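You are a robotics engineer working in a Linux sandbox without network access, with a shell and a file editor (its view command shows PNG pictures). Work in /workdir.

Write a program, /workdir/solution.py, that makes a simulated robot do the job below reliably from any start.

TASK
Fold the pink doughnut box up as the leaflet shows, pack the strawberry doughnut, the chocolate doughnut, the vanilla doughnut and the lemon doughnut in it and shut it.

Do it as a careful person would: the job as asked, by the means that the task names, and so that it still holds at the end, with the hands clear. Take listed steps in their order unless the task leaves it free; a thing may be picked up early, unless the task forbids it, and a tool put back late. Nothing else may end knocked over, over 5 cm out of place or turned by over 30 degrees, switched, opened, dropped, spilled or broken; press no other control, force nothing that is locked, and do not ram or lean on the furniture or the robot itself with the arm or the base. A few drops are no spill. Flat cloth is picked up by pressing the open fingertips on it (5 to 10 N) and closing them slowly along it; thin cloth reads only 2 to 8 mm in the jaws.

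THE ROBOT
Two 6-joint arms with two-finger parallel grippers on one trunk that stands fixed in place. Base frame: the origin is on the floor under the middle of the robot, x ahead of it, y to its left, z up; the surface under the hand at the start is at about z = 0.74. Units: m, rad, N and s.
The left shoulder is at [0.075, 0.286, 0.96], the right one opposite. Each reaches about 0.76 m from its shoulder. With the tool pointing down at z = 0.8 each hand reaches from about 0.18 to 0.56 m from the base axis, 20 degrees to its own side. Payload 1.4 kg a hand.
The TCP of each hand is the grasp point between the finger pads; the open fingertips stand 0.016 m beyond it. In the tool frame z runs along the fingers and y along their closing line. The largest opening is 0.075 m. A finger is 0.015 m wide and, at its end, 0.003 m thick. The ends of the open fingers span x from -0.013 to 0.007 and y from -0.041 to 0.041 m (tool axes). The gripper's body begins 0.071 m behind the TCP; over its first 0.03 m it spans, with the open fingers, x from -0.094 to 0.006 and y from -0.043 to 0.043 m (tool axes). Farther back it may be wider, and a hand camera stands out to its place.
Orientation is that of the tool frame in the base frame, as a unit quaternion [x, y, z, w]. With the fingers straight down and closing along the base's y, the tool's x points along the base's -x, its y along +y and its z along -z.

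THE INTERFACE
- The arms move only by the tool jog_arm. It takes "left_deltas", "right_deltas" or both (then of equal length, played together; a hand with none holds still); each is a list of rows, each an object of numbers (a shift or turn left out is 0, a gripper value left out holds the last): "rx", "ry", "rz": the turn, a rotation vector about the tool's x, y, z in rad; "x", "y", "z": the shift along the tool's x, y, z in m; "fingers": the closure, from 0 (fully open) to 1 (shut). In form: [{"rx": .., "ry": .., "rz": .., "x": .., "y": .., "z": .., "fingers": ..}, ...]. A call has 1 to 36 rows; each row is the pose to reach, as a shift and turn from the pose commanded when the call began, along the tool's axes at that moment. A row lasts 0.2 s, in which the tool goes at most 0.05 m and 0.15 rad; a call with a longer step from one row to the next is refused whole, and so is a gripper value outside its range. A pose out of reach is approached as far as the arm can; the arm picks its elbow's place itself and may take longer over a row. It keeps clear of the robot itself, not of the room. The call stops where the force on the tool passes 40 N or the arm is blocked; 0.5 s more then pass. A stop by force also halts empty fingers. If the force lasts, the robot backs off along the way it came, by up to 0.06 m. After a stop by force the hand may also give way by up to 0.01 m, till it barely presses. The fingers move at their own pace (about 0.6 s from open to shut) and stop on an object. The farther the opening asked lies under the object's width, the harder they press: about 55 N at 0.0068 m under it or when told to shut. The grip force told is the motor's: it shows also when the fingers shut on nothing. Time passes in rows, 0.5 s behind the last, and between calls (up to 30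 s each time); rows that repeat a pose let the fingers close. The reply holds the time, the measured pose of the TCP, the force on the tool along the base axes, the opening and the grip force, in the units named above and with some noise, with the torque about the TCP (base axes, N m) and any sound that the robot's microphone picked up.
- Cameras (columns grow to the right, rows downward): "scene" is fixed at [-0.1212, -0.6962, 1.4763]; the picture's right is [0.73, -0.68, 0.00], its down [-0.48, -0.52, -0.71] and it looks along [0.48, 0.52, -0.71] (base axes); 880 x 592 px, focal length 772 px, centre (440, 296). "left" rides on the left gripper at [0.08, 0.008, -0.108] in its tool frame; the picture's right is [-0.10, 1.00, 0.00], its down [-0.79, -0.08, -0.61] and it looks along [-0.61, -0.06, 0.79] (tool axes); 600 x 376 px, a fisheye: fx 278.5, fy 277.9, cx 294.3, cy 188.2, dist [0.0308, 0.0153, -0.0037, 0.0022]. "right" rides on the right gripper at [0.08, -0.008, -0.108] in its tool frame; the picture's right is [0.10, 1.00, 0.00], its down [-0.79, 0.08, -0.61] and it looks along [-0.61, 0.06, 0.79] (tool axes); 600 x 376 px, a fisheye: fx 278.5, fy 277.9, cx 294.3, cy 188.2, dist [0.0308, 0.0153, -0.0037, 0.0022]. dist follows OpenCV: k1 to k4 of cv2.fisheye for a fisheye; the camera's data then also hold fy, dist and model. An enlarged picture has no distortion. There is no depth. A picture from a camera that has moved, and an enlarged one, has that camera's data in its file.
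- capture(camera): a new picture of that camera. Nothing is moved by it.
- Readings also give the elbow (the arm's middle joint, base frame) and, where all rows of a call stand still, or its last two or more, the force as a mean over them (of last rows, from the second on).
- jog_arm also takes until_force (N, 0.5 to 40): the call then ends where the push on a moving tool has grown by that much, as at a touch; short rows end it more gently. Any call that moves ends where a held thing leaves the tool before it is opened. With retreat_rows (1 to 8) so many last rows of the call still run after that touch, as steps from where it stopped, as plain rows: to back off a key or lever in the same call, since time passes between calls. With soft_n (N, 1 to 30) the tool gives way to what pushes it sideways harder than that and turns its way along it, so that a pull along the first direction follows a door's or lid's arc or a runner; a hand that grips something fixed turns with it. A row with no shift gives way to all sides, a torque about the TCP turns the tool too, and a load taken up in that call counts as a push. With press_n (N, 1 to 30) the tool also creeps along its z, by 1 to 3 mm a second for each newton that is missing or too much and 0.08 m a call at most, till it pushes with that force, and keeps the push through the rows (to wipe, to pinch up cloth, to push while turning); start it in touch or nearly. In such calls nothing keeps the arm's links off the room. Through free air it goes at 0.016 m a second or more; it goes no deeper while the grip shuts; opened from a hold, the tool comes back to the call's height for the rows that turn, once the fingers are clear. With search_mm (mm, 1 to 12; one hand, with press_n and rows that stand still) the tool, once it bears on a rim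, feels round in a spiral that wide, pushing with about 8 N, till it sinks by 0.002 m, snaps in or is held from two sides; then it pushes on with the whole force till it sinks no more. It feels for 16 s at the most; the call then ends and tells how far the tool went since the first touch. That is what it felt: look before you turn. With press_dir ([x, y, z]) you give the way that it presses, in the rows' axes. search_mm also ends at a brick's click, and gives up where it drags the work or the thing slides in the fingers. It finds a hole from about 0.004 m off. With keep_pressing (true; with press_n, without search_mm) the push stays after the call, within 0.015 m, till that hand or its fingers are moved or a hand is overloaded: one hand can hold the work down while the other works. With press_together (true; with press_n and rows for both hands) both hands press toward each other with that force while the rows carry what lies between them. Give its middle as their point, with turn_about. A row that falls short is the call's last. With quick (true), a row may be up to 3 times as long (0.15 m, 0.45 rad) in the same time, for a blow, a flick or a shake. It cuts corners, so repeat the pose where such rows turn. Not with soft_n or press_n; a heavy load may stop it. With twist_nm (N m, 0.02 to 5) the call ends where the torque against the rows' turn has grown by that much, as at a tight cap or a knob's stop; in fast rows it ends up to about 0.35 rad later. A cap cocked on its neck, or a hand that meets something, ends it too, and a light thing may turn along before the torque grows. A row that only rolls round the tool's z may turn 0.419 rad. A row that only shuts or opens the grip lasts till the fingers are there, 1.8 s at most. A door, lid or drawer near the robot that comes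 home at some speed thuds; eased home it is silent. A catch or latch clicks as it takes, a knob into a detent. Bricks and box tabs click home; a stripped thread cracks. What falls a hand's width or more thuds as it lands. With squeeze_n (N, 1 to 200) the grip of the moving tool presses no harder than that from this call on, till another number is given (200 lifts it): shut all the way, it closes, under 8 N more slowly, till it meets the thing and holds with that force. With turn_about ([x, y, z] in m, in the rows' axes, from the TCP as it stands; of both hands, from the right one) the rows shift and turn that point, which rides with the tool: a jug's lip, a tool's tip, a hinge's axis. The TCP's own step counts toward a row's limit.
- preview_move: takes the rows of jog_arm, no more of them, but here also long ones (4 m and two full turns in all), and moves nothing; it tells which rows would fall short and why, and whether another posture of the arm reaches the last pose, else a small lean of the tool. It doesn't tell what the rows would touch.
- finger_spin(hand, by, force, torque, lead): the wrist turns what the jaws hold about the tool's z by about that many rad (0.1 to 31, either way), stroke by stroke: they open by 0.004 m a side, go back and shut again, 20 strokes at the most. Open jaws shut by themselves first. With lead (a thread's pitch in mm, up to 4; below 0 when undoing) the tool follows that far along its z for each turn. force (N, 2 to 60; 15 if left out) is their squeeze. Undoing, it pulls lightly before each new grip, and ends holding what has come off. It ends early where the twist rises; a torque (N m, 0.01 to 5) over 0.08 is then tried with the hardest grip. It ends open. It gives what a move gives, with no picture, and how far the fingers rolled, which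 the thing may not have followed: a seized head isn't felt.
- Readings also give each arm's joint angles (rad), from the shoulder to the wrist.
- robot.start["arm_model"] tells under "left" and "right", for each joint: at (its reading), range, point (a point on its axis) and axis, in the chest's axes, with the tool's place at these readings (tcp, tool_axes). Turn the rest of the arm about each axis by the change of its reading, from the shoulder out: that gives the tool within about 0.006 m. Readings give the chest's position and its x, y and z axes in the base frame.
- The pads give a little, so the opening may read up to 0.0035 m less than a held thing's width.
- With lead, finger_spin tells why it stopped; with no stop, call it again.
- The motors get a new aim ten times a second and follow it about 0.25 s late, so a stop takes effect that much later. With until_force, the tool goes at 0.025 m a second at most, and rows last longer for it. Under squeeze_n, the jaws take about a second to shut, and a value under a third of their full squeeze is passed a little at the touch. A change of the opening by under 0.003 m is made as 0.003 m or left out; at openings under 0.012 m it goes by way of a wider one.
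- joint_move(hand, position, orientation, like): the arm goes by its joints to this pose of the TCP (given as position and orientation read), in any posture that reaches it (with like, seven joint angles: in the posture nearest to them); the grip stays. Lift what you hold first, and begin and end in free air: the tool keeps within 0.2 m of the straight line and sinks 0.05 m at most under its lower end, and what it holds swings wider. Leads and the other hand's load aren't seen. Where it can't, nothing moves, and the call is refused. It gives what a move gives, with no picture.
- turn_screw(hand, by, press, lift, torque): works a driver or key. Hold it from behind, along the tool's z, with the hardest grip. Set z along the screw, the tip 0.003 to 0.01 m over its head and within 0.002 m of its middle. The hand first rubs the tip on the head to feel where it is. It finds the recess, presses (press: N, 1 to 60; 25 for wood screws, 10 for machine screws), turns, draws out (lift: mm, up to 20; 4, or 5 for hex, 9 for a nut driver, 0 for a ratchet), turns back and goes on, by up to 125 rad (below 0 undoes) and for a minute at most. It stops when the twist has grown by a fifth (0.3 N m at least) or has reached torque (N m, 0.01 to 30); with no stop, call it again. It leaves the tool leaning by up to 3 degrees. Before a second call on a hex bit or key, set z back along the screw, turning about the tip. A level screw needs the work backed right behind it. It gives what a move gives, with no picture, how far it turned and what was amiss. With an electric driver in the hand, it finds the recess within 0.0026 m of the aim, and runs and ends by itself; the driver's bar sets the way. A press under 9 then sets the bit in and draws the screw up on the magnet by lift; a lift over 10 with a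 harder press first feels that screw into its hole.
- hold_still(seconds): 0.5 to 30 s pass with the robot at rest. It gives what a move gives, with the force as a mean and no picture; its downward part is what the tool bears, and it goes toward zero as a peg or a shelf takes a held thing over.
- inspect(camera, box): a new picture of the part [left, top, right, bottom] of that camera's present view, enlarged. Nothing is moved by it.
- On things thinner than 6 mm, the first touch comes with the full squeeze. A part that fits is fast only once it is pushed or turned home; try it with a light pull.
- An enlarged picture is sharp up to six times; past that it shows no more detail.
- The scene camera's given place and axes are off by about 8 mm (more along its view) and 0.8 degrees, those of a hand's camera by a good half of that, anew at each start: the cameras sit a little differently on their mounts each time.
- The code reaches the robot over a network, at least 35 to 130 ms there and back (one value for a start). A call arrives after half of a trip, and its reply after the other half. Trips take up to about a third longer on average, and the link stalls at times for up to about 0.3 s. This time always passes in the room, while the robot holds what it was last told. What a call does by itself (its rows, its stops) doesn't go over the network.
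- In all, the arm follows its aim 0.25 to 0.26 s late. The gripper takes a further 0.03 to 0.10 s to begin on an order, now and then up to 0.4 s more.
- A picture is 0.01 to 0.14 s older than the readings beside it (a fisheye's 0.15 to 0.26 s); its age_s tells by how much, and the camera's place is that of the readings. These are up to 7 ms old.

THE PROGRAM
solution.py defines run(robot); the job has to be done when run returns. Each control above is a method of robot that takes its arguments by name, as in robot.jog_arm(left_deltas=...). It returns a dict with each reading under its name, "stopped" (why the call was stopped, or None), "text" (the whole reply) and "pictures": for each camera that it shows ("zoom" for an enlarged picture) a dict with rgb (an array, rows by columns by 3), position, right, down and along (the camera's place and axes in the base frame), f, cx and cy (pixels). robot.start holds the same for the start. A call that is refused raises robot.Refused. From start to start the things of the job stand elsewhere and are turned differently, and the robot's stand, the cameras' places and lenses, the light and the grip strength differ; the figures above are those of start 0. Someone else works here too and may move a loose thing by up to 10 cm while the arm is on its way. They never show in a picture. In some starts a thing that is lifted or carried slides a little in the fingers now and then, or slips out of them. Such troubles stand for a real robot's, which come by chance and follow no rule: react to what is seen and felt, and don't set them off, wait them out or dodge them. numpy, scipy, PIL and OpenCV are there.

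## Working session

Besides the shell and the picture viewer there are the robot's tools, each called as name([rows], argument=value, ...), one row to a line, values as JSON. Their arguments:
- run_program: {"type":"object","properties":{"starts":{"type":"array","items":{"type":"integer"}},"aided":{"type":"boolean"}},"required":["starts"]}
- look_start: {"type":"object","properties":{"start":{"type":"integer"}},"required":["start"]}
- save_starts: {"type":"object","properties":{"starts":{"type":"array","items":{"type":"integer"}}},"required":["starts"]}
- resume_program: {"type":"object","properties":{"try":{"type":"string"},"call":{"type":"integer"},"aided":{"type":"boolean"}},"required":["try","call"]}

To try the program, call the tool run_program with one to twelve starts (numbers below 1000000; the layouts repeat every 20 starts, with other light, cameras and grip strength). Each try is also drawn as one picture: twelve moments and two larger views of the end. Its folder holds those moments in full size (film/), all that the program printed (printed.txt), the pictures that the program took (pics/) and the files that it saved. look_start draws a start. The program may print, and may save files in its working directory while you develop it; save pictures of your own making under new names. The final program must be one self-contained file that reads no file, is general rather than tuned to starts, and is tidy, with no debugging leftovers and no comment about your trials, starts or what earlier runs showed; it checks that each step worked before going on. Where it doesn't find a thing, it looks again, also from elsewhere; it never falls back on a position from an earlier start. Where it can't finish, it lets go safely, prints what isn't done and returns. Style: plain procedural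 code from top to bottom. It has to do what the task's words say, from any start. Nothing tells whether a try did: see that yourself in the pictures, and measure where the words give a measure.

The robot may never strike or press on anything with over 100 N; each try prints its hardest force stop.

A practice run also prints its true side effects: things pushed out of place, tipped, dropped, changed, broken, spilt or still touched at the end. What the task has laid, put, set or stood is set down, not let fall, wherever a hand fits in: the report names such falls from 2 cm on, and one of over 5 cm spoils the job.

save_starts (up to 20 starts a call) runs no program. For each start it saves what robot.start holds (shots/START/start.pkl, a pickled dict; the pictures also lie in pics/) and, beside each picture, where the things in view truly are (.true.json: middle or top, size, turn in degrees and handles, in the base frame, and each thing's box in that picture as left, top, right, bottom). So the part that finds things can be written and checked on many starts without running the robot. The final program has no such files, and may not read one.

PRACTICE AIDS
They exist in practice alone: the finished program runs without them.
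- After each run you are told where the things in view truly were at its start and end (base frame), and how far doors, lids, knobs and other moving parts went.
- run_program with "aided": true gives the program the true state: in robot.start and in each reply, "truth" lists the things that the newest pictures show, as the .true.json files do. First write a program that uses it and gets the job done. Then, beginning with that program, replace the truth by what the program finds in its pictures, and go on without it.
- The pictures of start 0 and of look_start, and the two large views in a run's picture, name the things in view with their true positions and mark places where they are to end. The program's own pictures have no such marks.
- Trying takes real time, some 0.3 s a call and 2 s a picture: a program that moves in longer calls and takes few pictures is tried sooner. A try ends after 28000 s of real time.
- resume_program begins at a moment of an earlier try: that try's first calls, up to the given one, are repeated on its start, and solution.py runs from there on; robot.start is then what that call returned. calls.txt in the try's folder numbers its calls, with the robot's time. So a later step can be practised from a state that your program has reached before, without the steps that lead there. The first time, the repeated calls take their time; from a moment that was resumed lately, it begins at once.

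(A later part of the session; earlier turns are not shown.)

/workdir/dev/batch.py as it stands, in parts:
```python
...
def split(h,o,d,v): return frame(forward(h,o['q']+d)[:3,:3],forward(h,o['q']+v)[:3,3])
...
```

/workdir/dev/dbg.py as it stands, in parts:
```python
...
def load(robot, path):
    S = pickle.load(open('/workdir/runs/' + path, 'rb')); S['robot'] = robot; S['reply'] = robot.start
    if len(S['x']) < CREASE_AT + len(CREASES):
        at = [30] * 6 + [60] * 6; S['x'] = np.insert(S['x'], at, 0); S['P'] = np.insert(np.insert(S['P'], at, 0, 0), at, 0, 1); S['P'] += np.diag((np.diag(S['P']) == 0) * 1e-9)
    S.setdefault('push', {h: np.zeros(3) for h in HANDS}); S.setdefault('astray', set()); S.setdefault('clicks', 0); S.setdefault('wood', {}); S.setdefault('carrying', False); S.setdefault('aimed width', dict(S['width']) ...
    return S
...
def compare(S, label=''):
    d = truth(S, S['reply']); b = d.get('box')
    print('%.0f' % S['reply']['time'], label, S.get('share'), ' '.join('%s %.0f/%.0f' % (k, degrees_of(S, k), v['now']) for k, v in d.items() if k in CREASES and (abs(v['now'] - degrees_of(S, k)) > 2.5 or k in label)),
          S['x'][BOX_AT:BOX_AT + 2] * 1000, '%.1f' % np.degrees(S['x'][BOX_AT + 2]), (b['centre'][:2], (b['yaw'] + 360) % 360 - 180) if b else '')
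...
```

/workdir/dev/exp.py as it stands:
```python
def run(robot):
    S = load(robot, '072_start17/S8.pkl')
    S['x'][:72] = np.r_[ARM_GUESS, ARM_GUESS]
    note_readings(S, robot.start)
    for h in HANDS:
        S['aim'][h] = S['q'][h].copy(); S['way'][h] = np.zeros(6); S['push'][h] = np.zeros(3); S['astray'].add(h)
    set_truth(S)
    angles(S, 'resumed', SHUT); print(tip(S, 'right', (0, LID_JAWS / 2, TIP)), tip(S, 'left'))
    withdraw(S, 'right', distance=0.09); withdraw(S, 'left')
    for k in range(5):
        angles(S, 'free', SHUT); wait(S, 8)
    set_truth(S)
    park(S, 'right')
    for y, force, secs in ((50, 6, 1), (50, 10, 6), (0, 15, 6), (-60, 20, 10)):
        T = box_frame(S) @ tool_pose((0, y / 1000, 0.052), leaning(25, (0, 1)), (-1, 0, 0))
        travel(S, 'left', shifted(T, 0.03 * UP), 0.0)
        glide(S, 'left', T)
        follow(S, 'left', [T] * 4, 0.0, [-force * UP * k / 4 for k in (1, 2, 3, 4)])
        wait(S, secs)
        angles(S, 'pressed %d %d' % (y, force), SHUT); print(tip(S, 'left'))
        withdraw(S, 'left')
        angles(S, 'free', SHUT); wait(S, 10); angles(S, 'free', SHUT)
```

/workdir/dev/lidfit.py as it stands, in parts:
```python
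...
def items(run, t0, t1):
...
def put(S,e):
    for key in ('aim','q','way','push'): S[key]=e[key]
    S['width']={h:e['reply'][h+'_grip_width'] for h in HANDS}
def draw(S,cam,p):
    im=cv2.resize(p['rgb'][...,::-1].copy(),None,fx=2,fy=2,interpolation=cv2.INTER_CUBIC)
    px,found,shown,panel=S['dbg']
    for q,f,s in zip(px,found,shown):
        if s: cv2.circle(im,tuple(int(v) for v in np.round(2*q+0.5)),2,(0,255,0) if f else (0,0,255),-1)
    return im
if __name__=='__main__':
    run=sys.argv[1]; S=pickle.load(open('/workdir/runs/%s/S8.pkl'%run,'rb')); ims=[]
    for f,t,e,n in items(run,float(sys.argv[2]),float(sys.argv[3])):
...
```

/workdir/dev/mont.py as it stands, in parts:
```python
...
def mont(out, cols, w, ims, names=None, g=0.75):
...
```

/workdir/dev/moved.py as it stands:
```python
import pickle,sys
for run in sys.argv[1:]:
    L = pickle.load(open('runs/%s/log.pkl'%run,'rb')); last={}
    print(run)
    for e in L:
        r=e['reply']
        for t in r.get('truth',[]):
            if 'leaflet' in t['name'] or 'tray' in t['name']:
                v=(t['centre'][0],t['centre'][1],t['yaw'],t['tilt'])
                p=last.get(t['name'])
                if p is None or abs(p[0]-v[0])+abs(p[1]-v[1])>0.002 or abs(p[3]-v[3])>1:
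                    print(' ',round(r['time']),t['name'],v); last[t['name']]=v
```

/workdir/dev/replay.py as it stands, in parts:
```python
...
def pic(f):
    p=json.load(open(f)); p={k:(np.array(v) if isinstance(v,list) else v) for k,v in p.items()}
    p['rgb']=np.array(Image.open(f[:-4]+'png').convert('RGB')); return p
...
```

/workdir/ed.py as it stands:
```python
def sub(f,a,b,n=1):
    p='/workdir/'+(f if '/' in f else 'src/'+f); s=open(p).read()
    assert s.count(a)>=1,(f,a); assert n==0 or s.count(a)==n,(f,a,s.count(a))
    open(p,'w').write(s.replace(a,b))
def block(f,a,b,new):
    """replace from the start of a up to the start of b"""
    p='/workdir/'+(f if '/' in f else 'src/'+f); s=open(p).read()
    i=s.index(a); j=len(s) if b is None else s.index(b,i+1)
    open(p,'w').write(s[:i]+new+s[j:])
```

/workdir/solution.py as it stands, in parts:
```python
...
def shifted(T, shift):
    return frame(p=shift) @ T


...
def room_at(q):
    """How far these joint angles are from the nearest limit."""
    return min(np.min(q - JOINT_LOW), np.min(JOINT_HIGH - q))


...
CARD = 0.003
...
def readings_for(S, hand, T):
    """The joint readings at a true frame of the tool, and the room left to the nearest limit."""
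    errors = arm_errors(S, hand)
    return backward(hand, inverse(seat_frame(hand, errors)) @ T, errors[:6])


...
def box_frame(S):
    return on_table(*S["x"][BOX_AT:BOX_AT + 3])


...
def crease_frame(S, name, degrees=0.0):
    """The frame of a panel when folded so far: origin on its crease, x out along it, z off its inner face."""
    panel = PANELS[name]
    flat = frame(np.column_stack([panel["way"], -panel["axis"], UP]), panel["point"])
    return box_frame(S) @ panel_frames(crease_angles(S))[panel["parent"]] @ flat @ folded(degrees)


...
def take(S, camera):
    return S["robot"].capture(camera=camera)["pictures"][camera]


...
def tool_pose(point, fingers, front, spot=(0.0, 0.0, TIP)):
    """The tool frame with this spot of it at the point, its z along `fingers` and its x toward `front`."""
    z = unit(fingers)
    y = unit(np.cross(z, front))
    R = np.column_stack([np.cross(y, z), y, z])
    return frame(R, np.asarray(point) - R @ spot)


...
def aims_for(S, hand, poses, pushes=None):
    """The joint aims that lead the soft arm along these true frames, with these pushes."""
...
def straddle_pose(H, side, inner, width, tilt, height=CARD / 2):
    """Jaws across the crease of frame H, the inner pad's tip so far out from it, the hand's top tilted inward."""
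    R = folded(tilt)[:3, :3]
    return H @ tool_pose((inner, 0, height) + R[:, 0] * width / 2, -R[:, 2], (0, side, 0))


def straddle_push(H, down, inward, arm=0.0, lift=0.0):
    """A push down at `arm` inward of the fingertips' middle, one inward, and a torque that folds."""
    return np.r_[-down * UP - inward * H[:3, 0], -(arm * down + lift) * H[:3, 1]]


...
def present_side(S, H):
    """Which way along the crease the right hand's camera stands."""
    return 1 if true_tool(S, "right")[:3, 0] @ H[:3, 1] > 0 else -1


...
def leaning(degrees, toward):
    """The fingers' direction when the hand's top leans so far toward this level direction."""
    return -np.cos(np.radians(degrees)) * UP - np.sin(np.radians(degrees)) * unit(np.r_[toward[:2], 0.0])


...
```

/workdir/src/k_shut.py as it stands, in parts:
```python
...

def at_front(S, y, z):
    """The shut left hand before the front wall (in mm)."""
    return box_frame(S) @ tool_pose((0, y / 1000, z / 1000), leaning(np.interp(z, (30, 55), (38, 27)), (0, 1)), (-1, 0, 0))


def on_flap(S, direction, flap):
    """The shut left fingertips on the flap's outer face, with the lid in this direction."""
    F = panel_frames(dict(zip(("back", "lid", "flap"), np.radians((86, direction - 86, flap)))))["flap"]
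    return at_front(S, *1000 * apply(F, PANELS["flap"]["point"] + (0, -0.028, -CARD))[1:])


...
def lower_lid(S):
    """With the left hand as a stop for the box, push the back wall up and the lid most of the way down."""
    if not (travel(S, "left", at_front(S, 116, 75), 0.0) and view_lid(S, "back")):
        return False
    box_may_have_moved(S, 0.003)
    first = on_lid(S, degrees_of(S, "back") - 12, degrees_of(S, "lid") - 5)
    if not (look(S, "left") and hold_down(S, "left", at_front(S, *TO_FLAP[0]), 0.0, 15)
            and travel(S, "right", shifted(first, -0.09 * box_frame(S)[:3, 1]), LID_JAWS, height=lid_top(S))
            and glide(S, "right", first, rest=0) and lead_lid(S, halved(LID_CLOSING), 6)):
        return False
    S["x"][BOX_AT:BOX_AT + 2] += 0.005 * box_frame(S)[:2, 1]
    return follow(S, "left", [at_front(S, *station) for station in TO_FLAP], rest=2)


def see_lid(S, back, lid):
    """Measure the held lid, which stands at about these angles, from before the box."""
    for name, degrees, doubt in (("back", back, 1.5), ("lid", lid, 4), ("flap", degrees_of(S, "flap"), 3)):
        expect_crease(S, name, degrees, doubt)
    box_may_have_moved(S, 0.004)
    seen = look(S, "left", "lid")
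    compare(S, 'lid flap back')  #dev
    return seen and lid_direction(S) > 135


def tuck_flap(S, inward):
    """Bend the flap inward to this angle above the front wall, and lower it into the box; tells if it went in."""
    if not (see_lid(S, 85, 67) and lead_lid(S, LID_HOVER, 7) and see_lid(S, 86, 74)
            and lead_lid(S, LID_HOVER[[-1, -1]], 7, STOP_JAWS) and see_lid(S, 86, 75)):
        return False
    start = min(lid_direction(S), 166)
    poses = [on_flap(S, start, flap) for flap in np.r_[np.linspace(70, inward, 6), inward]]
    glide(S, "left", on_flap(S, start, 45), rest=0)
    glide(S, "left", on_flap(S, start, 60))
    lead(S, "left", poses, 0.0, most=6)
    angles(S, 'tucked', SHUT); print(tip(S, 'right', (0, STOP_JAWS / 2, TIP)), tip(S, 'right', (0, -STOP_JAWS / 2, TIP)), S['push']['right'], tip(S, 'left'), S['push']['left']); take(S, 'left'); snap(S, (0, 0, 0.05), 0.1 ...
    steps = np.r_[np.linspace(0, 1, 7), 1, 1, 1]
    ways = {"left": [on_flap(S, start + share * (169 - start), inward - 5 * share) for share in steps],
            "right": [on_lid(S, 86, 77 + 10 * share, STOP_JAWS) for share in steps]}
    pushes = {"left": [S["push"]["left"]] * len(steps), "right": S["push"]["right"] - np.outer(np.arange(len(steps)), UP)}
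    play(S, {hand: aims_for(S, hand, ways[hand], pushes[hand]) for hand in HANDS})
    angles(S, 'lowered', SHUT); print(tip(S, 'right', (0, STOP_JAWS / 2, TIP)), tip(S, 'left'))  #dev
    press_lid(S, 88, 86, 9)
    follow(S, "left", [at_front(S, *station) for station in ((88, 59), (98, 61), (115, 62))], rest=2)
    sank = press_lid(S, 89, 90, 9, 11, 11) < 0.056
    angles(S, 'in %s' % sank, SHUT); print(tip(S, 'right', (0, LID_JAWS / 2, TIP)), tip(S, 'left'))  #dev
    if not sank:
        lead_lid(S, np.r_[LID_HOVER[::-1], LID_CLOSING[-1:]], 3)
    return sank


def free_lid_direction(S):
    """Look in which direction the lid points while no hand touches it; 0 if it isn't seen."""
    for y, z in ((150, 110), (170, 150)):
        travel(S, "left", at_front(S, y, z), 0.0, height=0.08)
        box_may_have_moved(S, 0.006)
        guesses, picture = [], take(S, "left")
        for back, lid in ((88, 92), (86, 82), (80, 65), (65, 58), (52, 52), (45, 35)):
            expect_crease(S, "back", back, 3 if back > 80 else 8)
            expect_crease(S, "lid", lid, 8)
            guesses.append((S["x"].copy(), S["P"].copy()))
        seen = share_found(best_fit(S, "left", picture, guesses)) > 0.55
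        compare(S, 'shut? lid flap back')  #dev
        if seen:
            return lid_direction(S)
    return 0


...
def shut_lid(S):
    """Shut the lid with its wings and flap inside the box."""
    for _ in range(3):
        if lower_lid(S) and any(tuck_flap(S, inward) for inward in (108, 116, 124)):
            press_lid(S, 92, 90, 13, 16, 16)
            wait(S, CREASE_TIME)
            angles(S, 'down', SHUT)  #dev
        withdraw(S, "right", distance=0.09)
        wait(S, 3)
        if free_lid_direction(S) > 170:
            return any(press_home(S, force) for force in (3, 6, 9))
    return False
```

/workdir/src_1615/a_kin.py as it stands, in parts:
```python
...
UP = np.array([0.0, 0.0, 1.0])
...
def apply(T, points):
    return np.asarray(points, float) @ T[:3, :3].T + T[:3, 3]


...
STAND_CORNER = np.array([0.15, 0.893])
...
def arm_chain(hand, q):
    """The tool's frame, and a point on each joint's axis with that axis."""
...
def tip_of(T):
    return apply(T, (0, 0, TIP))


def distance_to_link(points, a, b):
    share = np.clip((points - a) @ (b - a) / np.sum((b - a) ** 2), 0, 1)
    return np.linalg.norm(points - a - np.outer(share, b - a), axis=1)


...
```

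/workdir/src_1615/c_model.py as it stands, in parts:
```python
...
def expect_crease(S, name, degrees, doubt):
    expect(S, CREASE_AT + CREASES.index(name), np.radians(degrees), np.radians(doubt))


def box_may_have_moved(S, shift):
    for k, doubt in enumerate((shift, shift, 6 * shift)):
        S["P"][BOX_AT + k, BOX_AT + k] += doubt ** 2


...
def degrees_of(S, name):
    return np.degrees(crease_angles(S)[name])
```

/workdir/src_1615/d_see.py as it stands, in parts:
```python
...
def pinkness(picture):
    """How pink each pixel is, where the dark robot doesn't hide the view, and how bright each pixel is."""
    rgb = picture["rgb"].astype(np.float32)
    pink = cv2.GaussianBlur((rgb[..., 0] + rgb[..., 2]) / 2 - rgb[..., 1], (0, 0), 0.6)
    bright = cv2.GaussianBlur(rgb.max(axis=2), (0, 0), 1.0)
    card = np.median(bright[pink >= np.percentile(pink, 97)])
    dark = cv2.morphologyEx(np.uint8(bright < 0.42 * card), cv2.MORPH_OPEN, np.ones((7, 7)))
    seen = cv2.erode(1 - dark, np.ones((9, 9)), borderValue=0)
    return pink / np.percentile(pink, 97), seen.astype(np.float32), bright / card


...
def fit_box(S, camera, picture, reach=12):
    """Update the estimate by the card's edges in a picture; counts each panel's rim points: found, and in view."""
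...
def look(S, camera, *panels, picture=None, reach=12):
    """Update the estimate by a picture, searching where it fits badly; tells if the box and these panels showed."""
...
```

View /workdir/m.png

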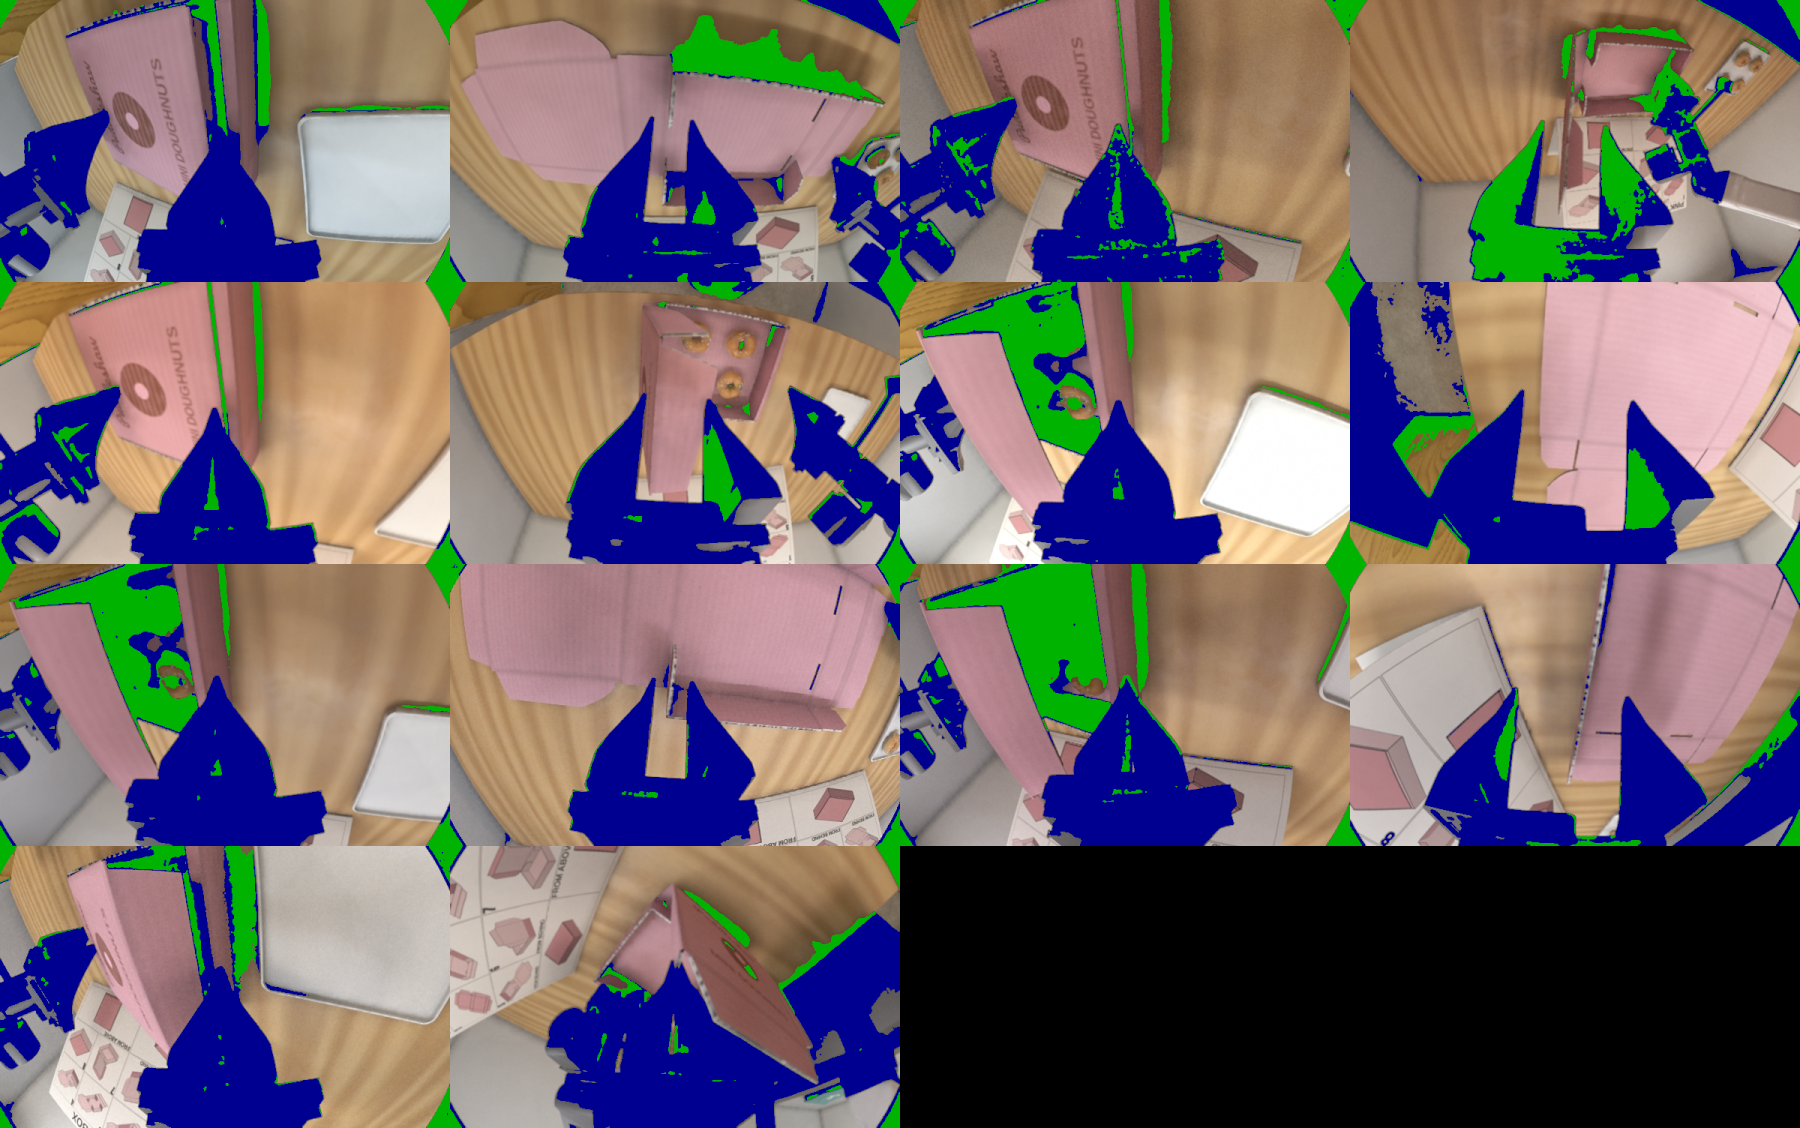

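```bash
cd /workdir && cat > a.py <<'E'
from ed import *
sub('d_see.py', '''    seen = cv2.erode(1 - dark,''', '''    dark[picture.get("free of robot", np.s_[:0])] = 0
    seen = cv2.erode(1 - dark,''')
E
python3 a.py; ./mk.sh dev/full.py; cat > dev/lidfit2.py <<'E'
from lidfit import *
ims=[]
for run,s8,t0,t1 in (('076_start115','076_start115',1005,1018),('076_start9','076_start9',995,1014),('073_start17','072_start17',910,936)):
  for free in (0,1):
    S=pickle.load(open('/workdir/runs/%s/S8.pkl'%s8,'rb')); k=0
    for f,t,e,n in items(run,t0,t1):
        cam=f.split('_')[-1][:-5]
        if cam!='left': continue
        p=pic(f); put(S,e)
        if free: p['free of robot']=np.s_[:135,190:500]
        if k==0: S['x']=e['x'].copy()
        back,lid=((85,67),(86,74),(86,75))[k]; k+=1
        for name, degrees, doubt in (("back", back, 1.5), ("lid", lid, 4), ("flap", degrees_of(S, "flap"), 3)): expect_crease(S, name, degrees, doubt)
        box_may_have_moved(S,0.004)
        look(S,'left','lid',picture=p); S['reply']=e['reply']; compare(S,'%s %d lid flap back'%(run,free))
        if free:
            S2=dict(S); S2['P']=S['P']*1e-4; S2['x']=S['x'].copy(); fit_box(S2,'left',p,3); ims.append(draw(S2,cam,p))
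mont('m.png',3,600,ims)
E
cd dev && python3 lidfit2.py | cut -c1-200; mv m.png ..
```

```text
1010 076_start115 0 lid flap back near 0.82 45/55 back 85/83 flap 74/73 lid 66/66 [356.  -87.1] -0.4 ([0.354, -0.09], 0.0)
1014 076_start115 0 lid flap back near 0.86 72/77 back 86/88 flap 74/73 lid 71/69 [351.5 -78.3] -1.1 ([0.353, -0.088], 0.0)
1017 076_start115 0 lid flap back near 0.83 64/73 flap 74/73 back 87/90 lid 75/70 [352.1 -70.7] -1.7 ([0.348, -0.081], -1.0)
1010 076_start115 1 lid flap back near 0.87 44/54 back 84/83 flap 73/73 lid 67/66 [354.4 -84.9] -0.2 ([0.354, -0.09], 0.0)
1014 076_start115 1 lid flap back near 0.95 72/77 back 89/88 flap 72/73 lid 69/69 [355.1 -83.9] -0.5 ([0.353, -0.088], 0.0)
1017 076_start115 1 lid flap back near 0.90 65/74 flap 72/73 back 89/90 lid 72/70 [351.5 -78.2] -1.4 ([0.348, -0.081], -1.0)
1000 076_start9 0 lid flap back near lid 0.61 65/77 top 77/80 back 84/83 inner 103/99 lid 65/65 flap 81/78 far wing 90/87 [ 351.2 -131.5] -1.7 ([0.35, -0.116], -2.0)
1010 076_start9 0 lid flap back wide 0.91 31/35 top 77/80 back 85/85 flap 81/78 inner 103/99 lid 71/71 [ 351.4 -123.1] -1.6 ([0.35, -0.116], -2.0)
1013 076_start9 0 lid flap back near 0.90 63/70 flap 81/78 back 86/90 top 77/80 inner 103/99 lid 76/72 [ 351.2 -119.7] -1.1 ([0.35, -0.116], -2.0)
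1000 076_start9 1 lid flap back near lid 0.70 44/72 top 77/80 back 84/83 inner 103/99 lid 65/65 flap 81/78 far wing 90/87 [ 350.3 -123.2] -1.8 ([0.35, -0.116], -2.0)
1010 076_start9 1 lid flap back near 0.96 34/37 top 77/80 back 86/85 flap 81/78 inner 103/99 lid 70/71 [ 350.3 -123.2] -1.5 ([0.35, -0.116], -2.0)
1013 076_start9 1 lid flap back near 0.92 64/72 flap 81/78 back 88/90 top 77/80 inner 103/99 lid 75/72 [ 351.6 -123.8] -1.4 ([0.35, -0.116], -2.0)
914 073_start17 0 lid flap back near lid 0.73 43/74 back 84/83 lid 66/66 flap 78/77 [ 354.1 -109.9] -0.1 ([0.355, -0.11], 0.0)
933 073_start17 0 lid flap back near 1.00 71/71 back 87/87 flap 78/77 lid 74/74 [ 355.8 -111.5] -0.2 ([0.355, -0.11], 0.0)
935 073_start17 0 lid flap back near 1.00 70/70 flap 78/77 back 87/86 lid 77/77 [ 355.7 -111.7] -0.2 ([0.355, -0.11], 0.0)
914 073_start17 1 lid flap back near lid 0.72 43/74 back 84/83 lid 66/66 flap 78/77 [ 354.1 -109.9] -0.1 ([0.355, -0.11], 0.0)
933 073_start17 1 lid flap back near 0.98 71/71 back 87/87 flap 78/77 lid 74/74 [ 355.7 -111.5] -0.2 ([0.355, -0.11], 0.0)
935 073_start17 1 lid flap back near 0.99 70/70 flap 78/77 back 87/86 lid 77/77 [ 355.6 -111.7] -0.2 ([0.355, -0.11], 0.0)
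```

View /workdir/m.png

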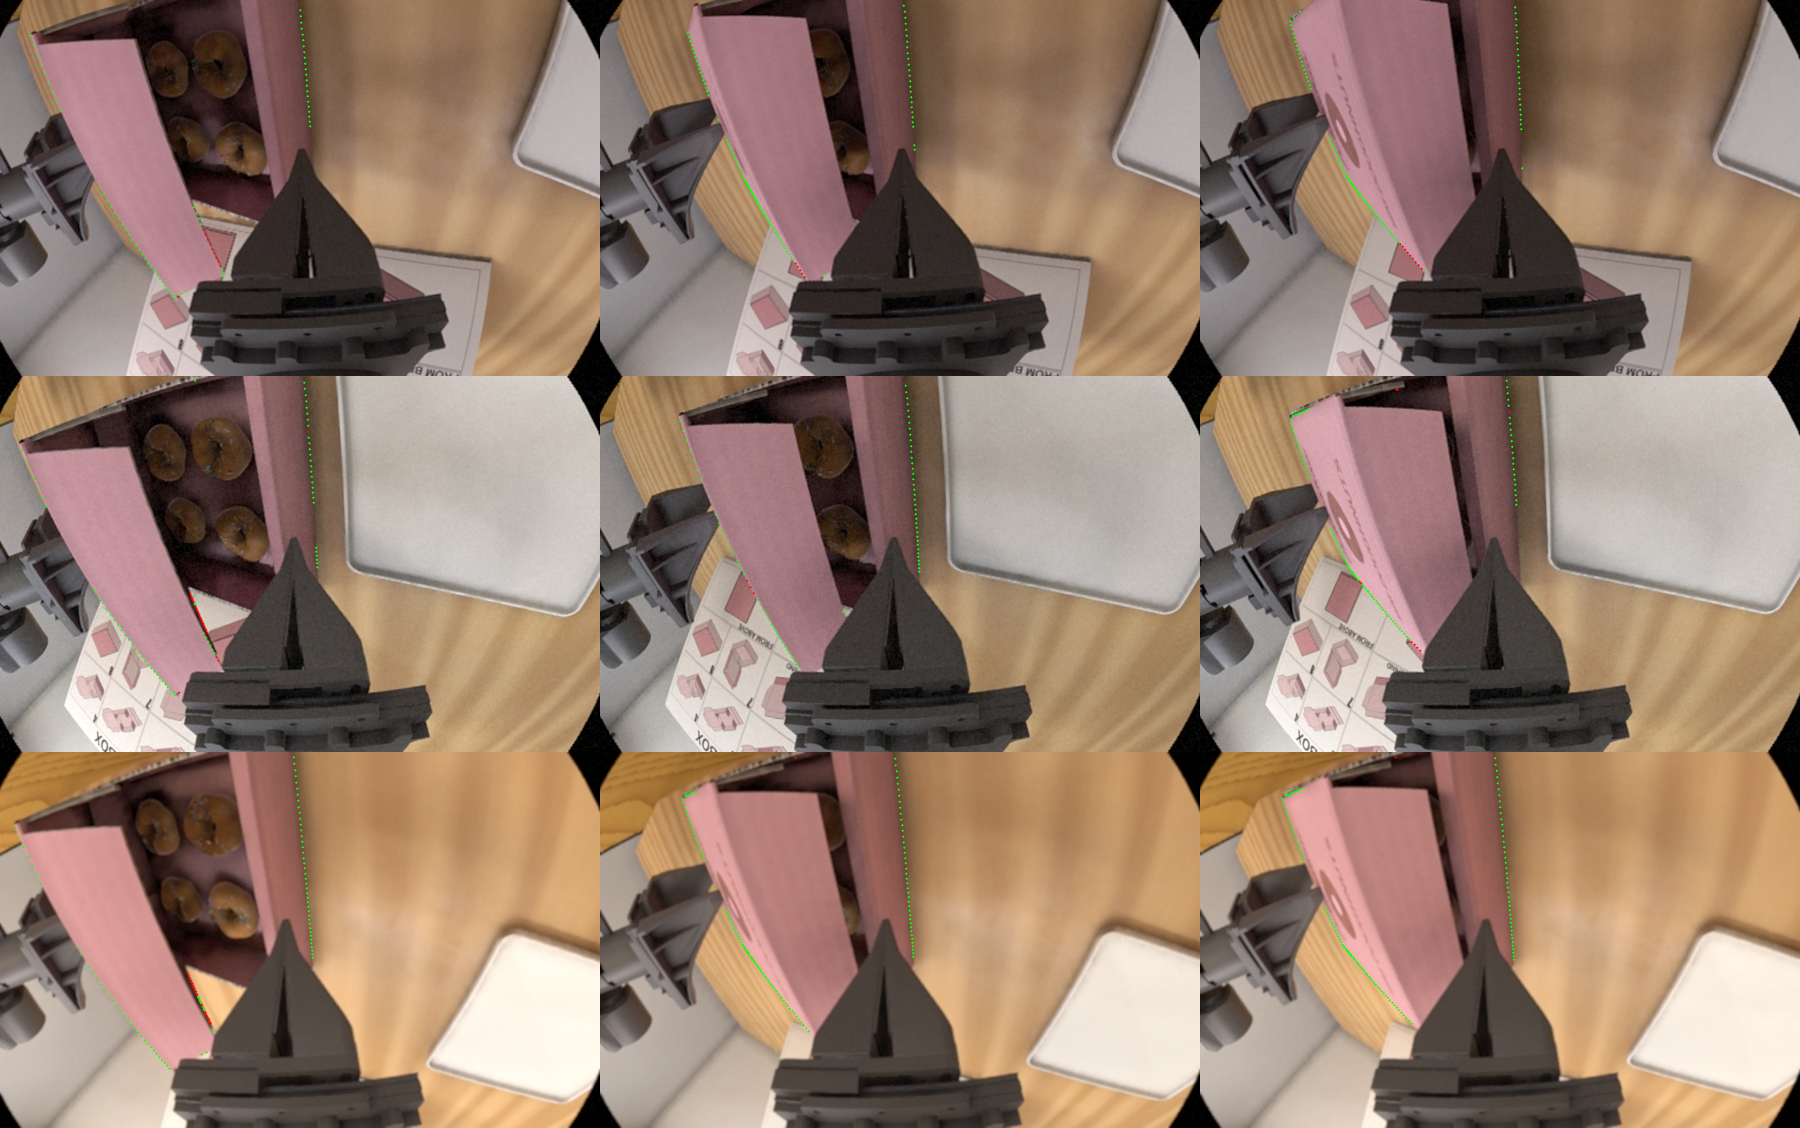

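```bash
cd /workdir && cat > a.py <<'E'
from ed import *
sub('k_shut.py', '''def see_lid(S, back, lid):''', '''def front_picture(S):
    """A picture from before the box; the dark parts of its upper middle are shadows."""
    return {**take(S, "left"), "free of robot": np.s_[:135, 190:500]}


def see_lid(S, back, lid):''')
sub('k_shut.py', 'seen = look(S, "left", "lid")', 'seen = look(S, "left", "lid", picture=front_picture(S))')
sub('k_shut.py', 'guesses, picture = [], take(S, "left")', 'guesses, picture = [], front_picture(S)')
sub('k_shut.py', 'if not (look(S, "left") and hold_down', 'if not (look(S, "left", picture=front_picture(S)) and hold_down')
sub('k_shut.py', '''def at_front(S, y, z):
    """The shut left hand before the front wall (in mm)."""
    return box_frame(S) @ tool_pose((0, y / 1000, z / 1000), leaning(np.interp(z, (30, 55), (38, 27)), (0, 1)), (-1, 0, 0))''',
'''def at_front(S, y, z, lean=27):
    """The shut left hand before the front wall (in mm)."""
    return box_frame(S) @ tool_pose((0, y / 1000, z / 1000), leaning(np.interp(z, (30, 55), (38, lean)), (0, 1)), (-1, 0, 0))''')
sub('k_shut.py', '''+ (0, -0.028, -CARD))[1:])''', '''+ (0, -0.028, -CARD))[1:], lean=34)''')
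sub('k_shut.py', '(108, 116, 124)', '(120, 130, 138)')
sub('k_shut.py', 'np.r_[np.linspace(70, inward, 6), inward]', 'np.r_[np.linspace(70, inward, 6), inward, inward]')
sub('k_shut.py', 'inward - 5 * share', 'inward - 12 * share')
E
python3 a.py; ./mk.sh dev/full.py; cat src/a_kin.py | sed -n 55,165p; cat > a.py <<'E'
import pickle,glob
from solution import *
def parts(hand,q):
    aimed, joints, _ = arm_chain(hand, q)
    points = apply(aimed, [(0.08, 0, -0.108), *product((-0.094, 0.006), (-0.043, 0.043), (-0.071, -0.1))])
    camera = np.arange(len(points)) == 0
    G=np.array([distance_to_link(points, joints[1], joints[2]) - 0.092, distance_to_link(points, joints[0] - 0.1 * UP, joints[0]) - 0.092 - 0.023 * camera, np.linalg.norm(np.maximum(points[:, ::2] - STAND_CORNER, 0), axis=1) - 0.03 - 0.02 * camera])
    return np.round(1000*G.min(1)), G.argmin(1), np.round(1000*tip_of(aimed)), np.round(aimed[:3,2],2), np.round(aimed[:3,0],2)
L=pickle.load(open('runs/076_start10/log.pkl','rb'))
np.set_printoptions(precision=2)
for e in L:
    if 93<e['reply']['time']<111: print(e['reply']['time'], e['aim']['right'], *parts('right',e['aim']['right']))
E
python3 a.py
```

```text
    return frame(R, np.asarray(point) - R @ point)


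def on_table(x, y, yaw):
    return frame(turn(UP, yaw), (x, y, TABLE))


# ---------------------------------------------------------------- the arms' kinematics

ARM_BASE = {"left": np.array([0.06, 0.3, 0.96]), "right": np.array([0.06, -0.3, 0.96])}
SHOULDER, UPPER_ARM, WRIST = 0.02, 0.264, 0.074
FOREARM, FOREARM_BEND = np.hypot(0.245, 0.06), np.arctan2(0.06, 0.245)
WRIST_TO_TCP = np.array([0.044, 0.0, 0.1663])
JOINT_LOW = np.array([-2.5, -1.52, 0.5, -1.52, -1.52, -2.04])
JOINT_HIGH = np.array([2.5, 2.04, 3.04, 1.52, 1.52, 2.04])
TIP = 0.016
STAND_CORNER = np.array([0.15, 0.893])


def joints_read(reply, hand):
    """The six joint angles, counted alike for both arms."""
    q = reply[hand + "_joint angles"]
    s = 1.0 if hand == "left" else -1.0
    return np.array([-s * q[0], q[1], q[3], q[4], s * (q[5] - np.pi / 2), s * q[6]])


def arm_chain(hand, q):
    """The tool's frame, and a point on each joint's axis with that axis."""
    out = np.array([np.cos(q[0]), np.sin(q[0]), 0.0])
    side = np.array([-out[1], out[0], 0.0])
    lean = (q[1], q[1] + q[2] - FOREARM_BEND, q[1] + q[2] + q[3])
    points = [ARM_BASE[hand], ARM_BASE[hand] + SHOULDER * out]
    for length, angle in zip((UPPER_ARM, FOREARM, WRIST), lean):
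        points.append(points[-1] + length * (np.sin(angle) * out + np.cos(angle) * UP))
    link = np.sin(lean[2]) * out + np.cos(lean[2]) * UP
    across = np.cross(link, side)
    z = np.cos(q[4]) * link + np.sin(q[4]) * side
    y = np.cos(q[4]) * side - np.sin(q[4]) * link
    x = -np.cos(q[5]) * across - np.sin(q[5]) * y
    R = np.column_stack([x, np.cross(z, x), z])
    axes = np.array([UP, side, side, side, across, -z])
    return frame(R, points[-1] + R @ WRIST_TO_TCP), np.array(points + points[-1:]), axes


def forward(hand, q):
    return arm_chain(hand, q)[0]


def backward(hand, T, zero=0.0):
    """The joint angles of a tool frame, counted from `zero`, and the room left to the nearest limit (below 0: none)."""
    R = T[:3, :3]
    w = T[:3, 3] - R @ WRIST_TO_TCP - ARM_BASE[hand]
    q1 = np.arctan2(w[1], w[0])
    out = np.array([np.cos(q1), np.sin(q1), 0.0])
    side = np.array([-out[1], out[0], 0.0])
    q5 = np.arcsin(np.clip(R[:, 2] @ side, -1, 1))
    lean = np.arctan2(R[:, 2] @ out, R[2, 2]) % (2 * np.pi)
    link = np.sin(lean) * out + np.cos(lean) * UP
    y = np.cos(q5) * side - np.sin(q5) * link
    across = -np.cos(lean) * out + np.sin(lean) * UP
    q6 = np.arctan2(-R[:, 0] @ y, -R[:, 0] @ across)
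    r, h = (w - WRIST * link) @ out - SHOULDER, w[2] - WRIST * link[2]
    cosine = (r * r + h * h - UPPER_ARM ** 2 - FOREARM ** 2) / (2 * UPPER_ARM * FOREARM)
    bend = np.arccos(np.clip(cosine, -1, 1))
    q2 = np.arctan2(r, h) - np.arctan2(FOREARM * np.sin(bend), UPPER_ARM + FOREARM * np.cos(bend))
    q3 = bend + FOREARM_BEND
    q = np.array([q1, q2, q3, lean - q2 - q3, q5, q6]) - zero
    return q, room_at(q) - 3.0 * max(0.0, cosine - 1)


def room_at(q):
    """How far these joint angles are from the nearest limit."""
    return min(np.min(q - JOINT_LOW), np.min(JOINT_HIGH - q))


def tip_of(T):
    return apply(T, (0, 0, TIP))


def distance_to_link(points, a, b):
    share = np.clip((points - a) @ (b - a) / np.sum((b - a) ** 2), 0, 1)
    return np.linalg.norm(points - a - np.outer(share, b - a), axis=1)


def limbs(hand, q):
    """Balls that cover an arm, its hand and its camera: their middles and radii."""
    T, joints, _ = arm_chain(hand, q)
    line = np.r_[joints[1:5], apply(T, [(-0.044, 0, -0.09)])]
    middles = [np.linspace(a, b, 6) for a, b in zip(line, line[1:])] + [apply(T, [(0.08, 0, -0.11)])]
    return np.concatenate(middles), np.r_[np.repeat((0.066, 0.056, 0.042, 0.04), 6), 0.026]


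def arms_apart(left, right):
    """Whether the arms keep clear of each other with their tools at these frames."""
    (a, ra), (b, rb) = limbs("left", backward("left", left)[0]), limbs("right", backward("right", right)[0])
    return np.min(np.linalg.norm(a[:, None] - b, axis=2) - ra[:, None] - rb) > 0.012


def joints_for(hand, T, zero=0.0, margin=0.05):
    """The links' angles that put the fingertips where this frame has them, turned as near to it as the limits allow."""
    q, room = backward(hand, T, zero)
    if room >= margin:
        return q + zero
    low, high = JOINT_LOW + zero + margin, JOINT_HIGH + zero - margin
    q = np.clip(q + zero, low, high)
    for _ in range(8):
        F, points, axes = arm_chain(hand, q)
        J = np.c_[np.cross(axes, tip_of(F) - points), 0.02 * axes].T
        miss = np.r_[tip_of(T) - tip_of(F), 0.02 * untwist(T @ inverse(F))[3:]]
        q = q + lsq_linear(J, miss, (np.maximum(low - q, -0.3), np.minimum(high - q, 0.3)), method="bvls").x
    return q
93.8 [0.73 0.12 2.35 0.61 0.01 0.75] [82. 74. 28.] [0 0 7] [ 255. -165.  810.] [ 0.04  0.05 -1.  ] [-0.09 -0.99 -0.05]
96.0 [ 0.78  0.27  2.5   0.3  -0.05  0.71] [86. 57. 11.] [0 0 8] [ 244. -171.  752.] [ 0.09  0.02 -1.  ] [-0.09 -1.   -0.03]
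97.4 [ 0.77  0.33  2.51  0.24 -0.03  0.71] [92. 55.  9.] [0 0 8] [ 239. -173.  736.] [ 0.06  0.02 -1.  ] [-0.09 -1.   -0.03]
98.7 [ 0.78  0.31  2.52  0.23 -0.03  0.7 ] [90. 55.  8.] [0 0 8] [ 241. -170.  740.] [ 0.08  0.04 -1.  ] [-0.09 -0.99 -0.05]
99.7 [0.76 0.35 2.53 0.19 0.02 0.72] [97. 54.  6.] [0 0 8] [ 234. -169.  728.] [ 0.04  0.06 -1.  ] [-0.08 -0.99 -0.06]
101.5 [ 0.78  0.07  2.42  0.54 -0.03  0.7 ] [68. 59. 14.] [0 0 7] [ 246. -163.  808.] [ 0.1   0.05 -0.99] [-0.09 -0.99 -0.06]
102.4 [ 0.78  0.07  2.42  0.54 -0.03  0.7 ] [68. 59. 14.] [0 0 7] [ 246. -163.  808.] [ 0.1   0.05 -0.99] [-0.09 -0.99 -0.06]
104.0 [ 0.71  0.14  2.34  0.61 -0.01  0.78] [89. 81. 35.] [0 0 7] [ 263. -168.  809.] [ 0.05  0.04 -1.  ] [-0.08 -1.   -0.04]
106.1 [ 0.77  0.27  2.5   0.31 -0.05  0.71] [85. 57. 11.] [0 0 8] [ 243. -173.  752.] [ 0.08  0.01 -1.  ] [-0.09 -1.   -0.02]
107.5 [ 0.76  0.33  2.51  0.24 -0.03  0.71] [92. 55. 10.] [0 0 8] [ 240. -176.  736.] [ 0.06  0.02 -1.  ] [-0.1  -0.99 -0.03]
108.7 [ 0.77  0.3   2.52  0.23 -0.03  0.7 ] [90. 56. 10.] [0 0 8] [ 244. -171.  742.] [ 0.09  0.04 -1.  ] [-0.1  -0.99 -0.05]
109.8 [0.76 0.35 2.53 0.2  0.02 0.72] [96. 53.  6.] [0 0 8] [ 233. -171.  728.] [ 0.03  0.05 -1.  ] [-0.08 -1.   -0.05]
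```

View /workdir/runs/076_start10/film.png

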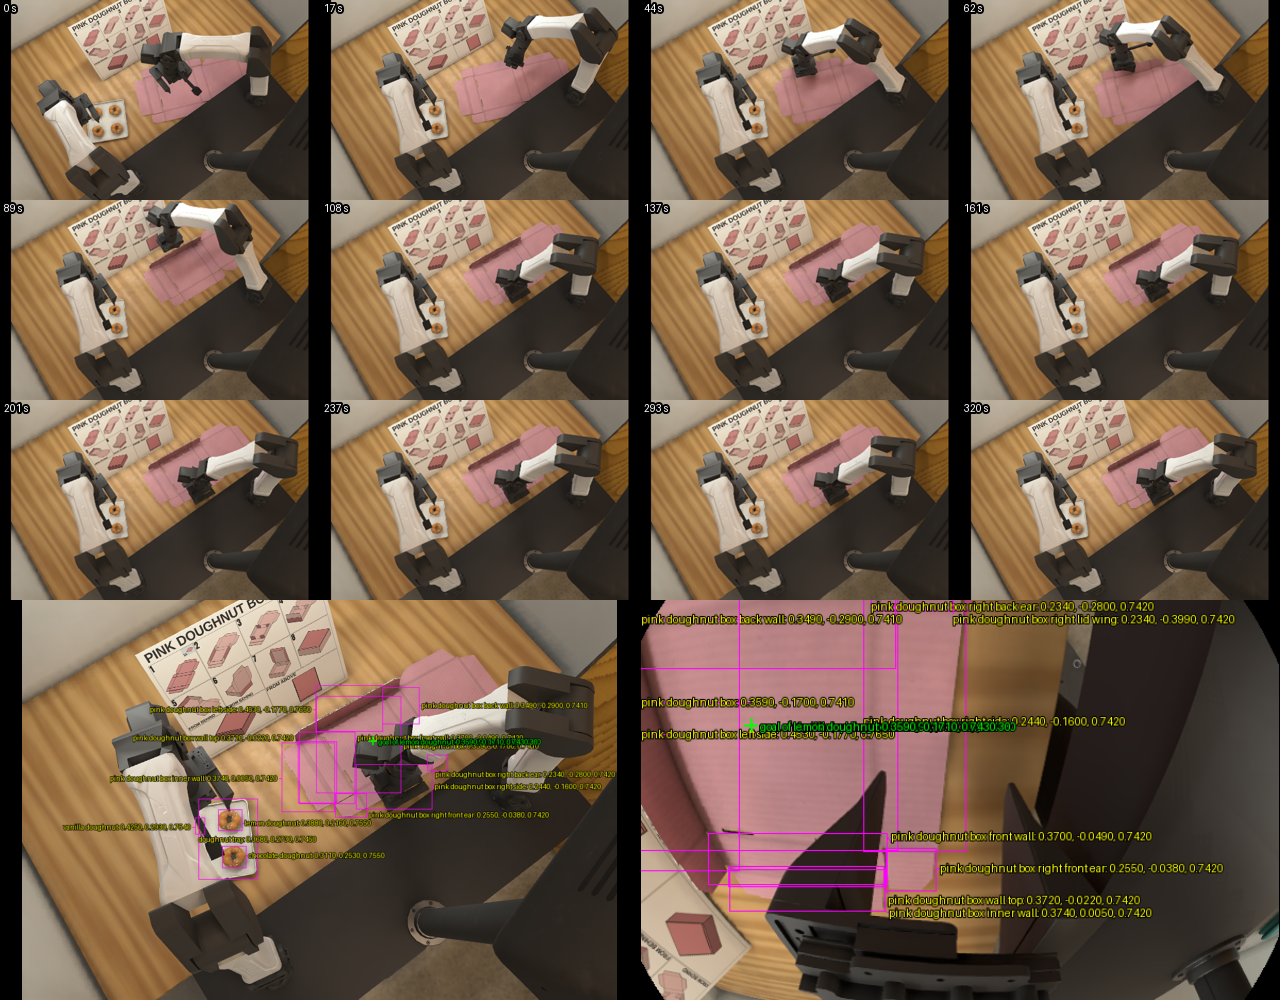

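```bash
cd /workdir && cat > a.py <<'E'
import pickle,glob
from solution import *
def parts(hand,q):
    aimed, joints, _ = arm_chain(hand, q)
    points = apply(aimed, [(0.08, 0, -0.108), *product((-0.094, 0.006), (-0.043, 0.043), (-0.071, -0.1))])
    camera = np.arange(len(points)) == 0
    G=np.array([distance_to_link(points, joints[1], joints[2]) - 0.092, distance_to_link(points, joints[0] - 0.1 * UP, joints[0]) - 0.092 - 0.023 * camera, np.linalg.norm(np.maximum(points[:, ::2] - STAND_CORNER, 0), axis=1) - 0.03 - 0.02 * camera])
    return np.round(1000*G.min(1)), G.argmin(1), np.round(1000*tip_of(aimed))
np.set_printoptions(precision=2)
L=pickle.load(open('runs/076_start10/log.pkl','rb'))
S=pickle.load(open('runs/076_start10/S2.pkl','rb'))
for t in (98.7,):
    e=min(L,key=lambda e:abs(e['reply']['time']-t))
    for key in ('aim','q','way','push'): S[key]={h:np.copy(v) for h,v in e[key].items()}
    S['x']=e['x']
    for dx in (0,0.01,0.02):
      for side in (1,-1):
        H=shifted(crease_frame(S,'near side'),(dx,0,0)); width=0.0464
        T=straddle_pose(H,side,0.001,width,-3.6)
        pressing = [straddle_push(H, down, inward, 0.7 * width / 2) for down, inward in ((12, 0), (28, 0), (28, 6))]
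        print(dx,side,present_side(S,H),'room',readings_for(S,'right',T)[1])
        for a in aims_for(S,'right',[T]*3,pressing): print('   ',*parts('right',a),round(room_at(a),2))
for r in sorted(glob.glob('runs/07[26]_*/log.pkl')):
    L=pickle.load(open(r,'rb'))
    G=[(parts('right',e['aim']['right']),e['reply']['time']) for e in L]
    print(r,[ (min(G,key=lambda g:g[0][0][k])[0][0][k], min(G,key=lambda g:g[0][0][k])[1]) for k in range(3)])
E
python3 a.py; python3 dev/moved.py 076_start115 076_start9 076_start10; grep -h "TEXT" runs/0[4-7]*/printed.txt | cut -c1-150 | sed 's/short by.*//' | sort | uniq -c | sort -rn | head -20
```

```text
0 1 1 room 0.5244136530910137
    [85. 45. -2.] [0 0 8] [ 223. -170.  735.] 0.5
    [ 82.  31. -18.] [0 0 7] [ 197. -174.  723.] 0.48
    [93. 50.  1.] [0 0 8] [ 227. -172.  728.] 0.5
0 -1 1 room -0.06752191156245235
    [58. 29. -1.] [2 2 2] [ 230. -191.  735.] 0.04
    [ 47.  10. -20.] [2 2 1] [ 204. -214.  722.] 0.04
    [58. 29.  1.] [2 2 2] [ 240. -213.  728.] 0.01
0.01 1 1 room 0.5543352459671542
    [96. 56.  9.] [0 0 7] [ 232. -172.  731.] 0.54
    [92. 42. -8.] [0 0 7] [ 206. -175.  720.] 0.52
    [104.  61.  13.] [0 0 7] [ 236. -172.  725.] 0.54
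0.01 -1 1 room -0.04432997414225648
    [63. 37.  7.] [2 2 2] [ 239. -190.  735.] 0.04
    [ 52.  18. -12.] [2 2 1] [ 212. -214.  721.] 0.05
    [64. 37.  8.] [2 2 2] [ 248. -213.  727.] 0.01
0.02 1 1 room 0.5853602110424774
    [104.  65.  18.] [0 0 7] [ 241. -173.  730.] 0.57
    [100.  51.   1.] [0 0 7] [ 214. -175.  718.] 0.55
    [112.  70.  22.] [0 0 7] [ 245. -173.  723.] 0.57
0.02 -1 1 room -0.023289047349915215
    [69. 46. 16.] [2 2 2] [ 248. -190.  734.] 0.04
    [58. 26. -4.] [2 2 1] [ 220. -213.  720.] 0.05
    [70. 45. 16.] [2 2 2] [ 256. -212.  726.] 0.01
runs/072_start13/log.pkl [(np.float64(-3.0), 620.4), (np.float64(-7.0), 620.4), (np.float64(-8.0), 298.9)]
runs/072_start17/log.pkl [(np.float64(2.0), 597.9), (np.float64(-2.0), 597.9), (np.float64(-4.0), 316.7)]
runs/072_start19/log.pkl [(np.float64(11.0), 639.8), (np.float64(24.0), 62.5), (np.float64(-7.0), 62.5)]
runs/076_start10/log.pkl [(np.float64(55.0), 177.8), (np.float64(42.0), 177.8), (np.float64(-6.0), 278.0)]
runs/076_start115/log.pkl [(np.float64(-10.0), 727.5), (np.float64(3.0), 727.5), (np.float64(1.0), 305.0)]
runs/076_start9/log.pkl [(np.float64(0.0), 725.9), (np.float64(1.0), 646.7), (np.float64(-6.0), 304.8)]
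076_start115
  6 doughnut tray (0.287, 0.248, -95.0, 0)
  21 doughnut box leaflet (0.602, -0.012, -79.0, 0)
076_start9
  6 doughnut tray (0.319, 0.098, -90.0, 0)
  6 doughnut box leaflet (0.592, -0.199, -91.0, 0)
076_start10
  6 doughnut tray (0.368, 0.273, -115.0, 0)
  22 doughnut box leaflet (0.635, -0.027, -92.0, 0)
     29 TEXT ["rightm can: row 2 (row 2: the arm would meet the robot's body; 
      6 TEXT ["left  can: row 5 (row 5: the arm would meet the robot's body; 
      5 TEXT ["left hand out of reach, approached as far as the arm can: row 1 (row 1: the arm would meet the robot's body; 
      4 TEXT ["rightm can: row 1 (row 1: the arm would meet the robot's body; 
      3 TEXT ['rightm can: row 3 (row 3: the arm would meet the other arm; 
      3 TEXT ["left  can: row 4 (row 4: the arm would meet the robot's body; 
      3 TEXT ["left  can: row 1 (row 1: the arm would meet the robot's body; 
      2 TEXT ['left  can: row 1 (row 1: the arm would meet the other arm; 
      2 TEXT ["left  can: row 6 (row 6: the arm would meet the robot's body; 
      2 TEXT ["left  can: row 3 (row 3: the arm would meet the robot's body; 
      1 TEXT ['rightm can: row 6 (row 6: the arm would meet the other arm; 
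      1 TEXT ['rightm can: row 4 (row 4: the arm would meet the other arm; 
      1 TEXT ['rightm can: row 2 (row 2: the arm would meet the other arm; 
      1 TEXT ['rightm can: row 1 (row 1: the arm would meet the other arm; 
      1 TEXT ['right hand out of reach, approached as far as the arm can: row 7 (row 7: the arm would meet the other arm; 
      1 TEXT ['left  can: row 2 (row 2: the arm would meet the other arm; 
      1 TEXT ["rightm can: row 3 (row 3: the arm would meet the robot's body; 
      1 TEXT ["rightm can: row 13 (row 13: the arm would meet the robot's body; 
```

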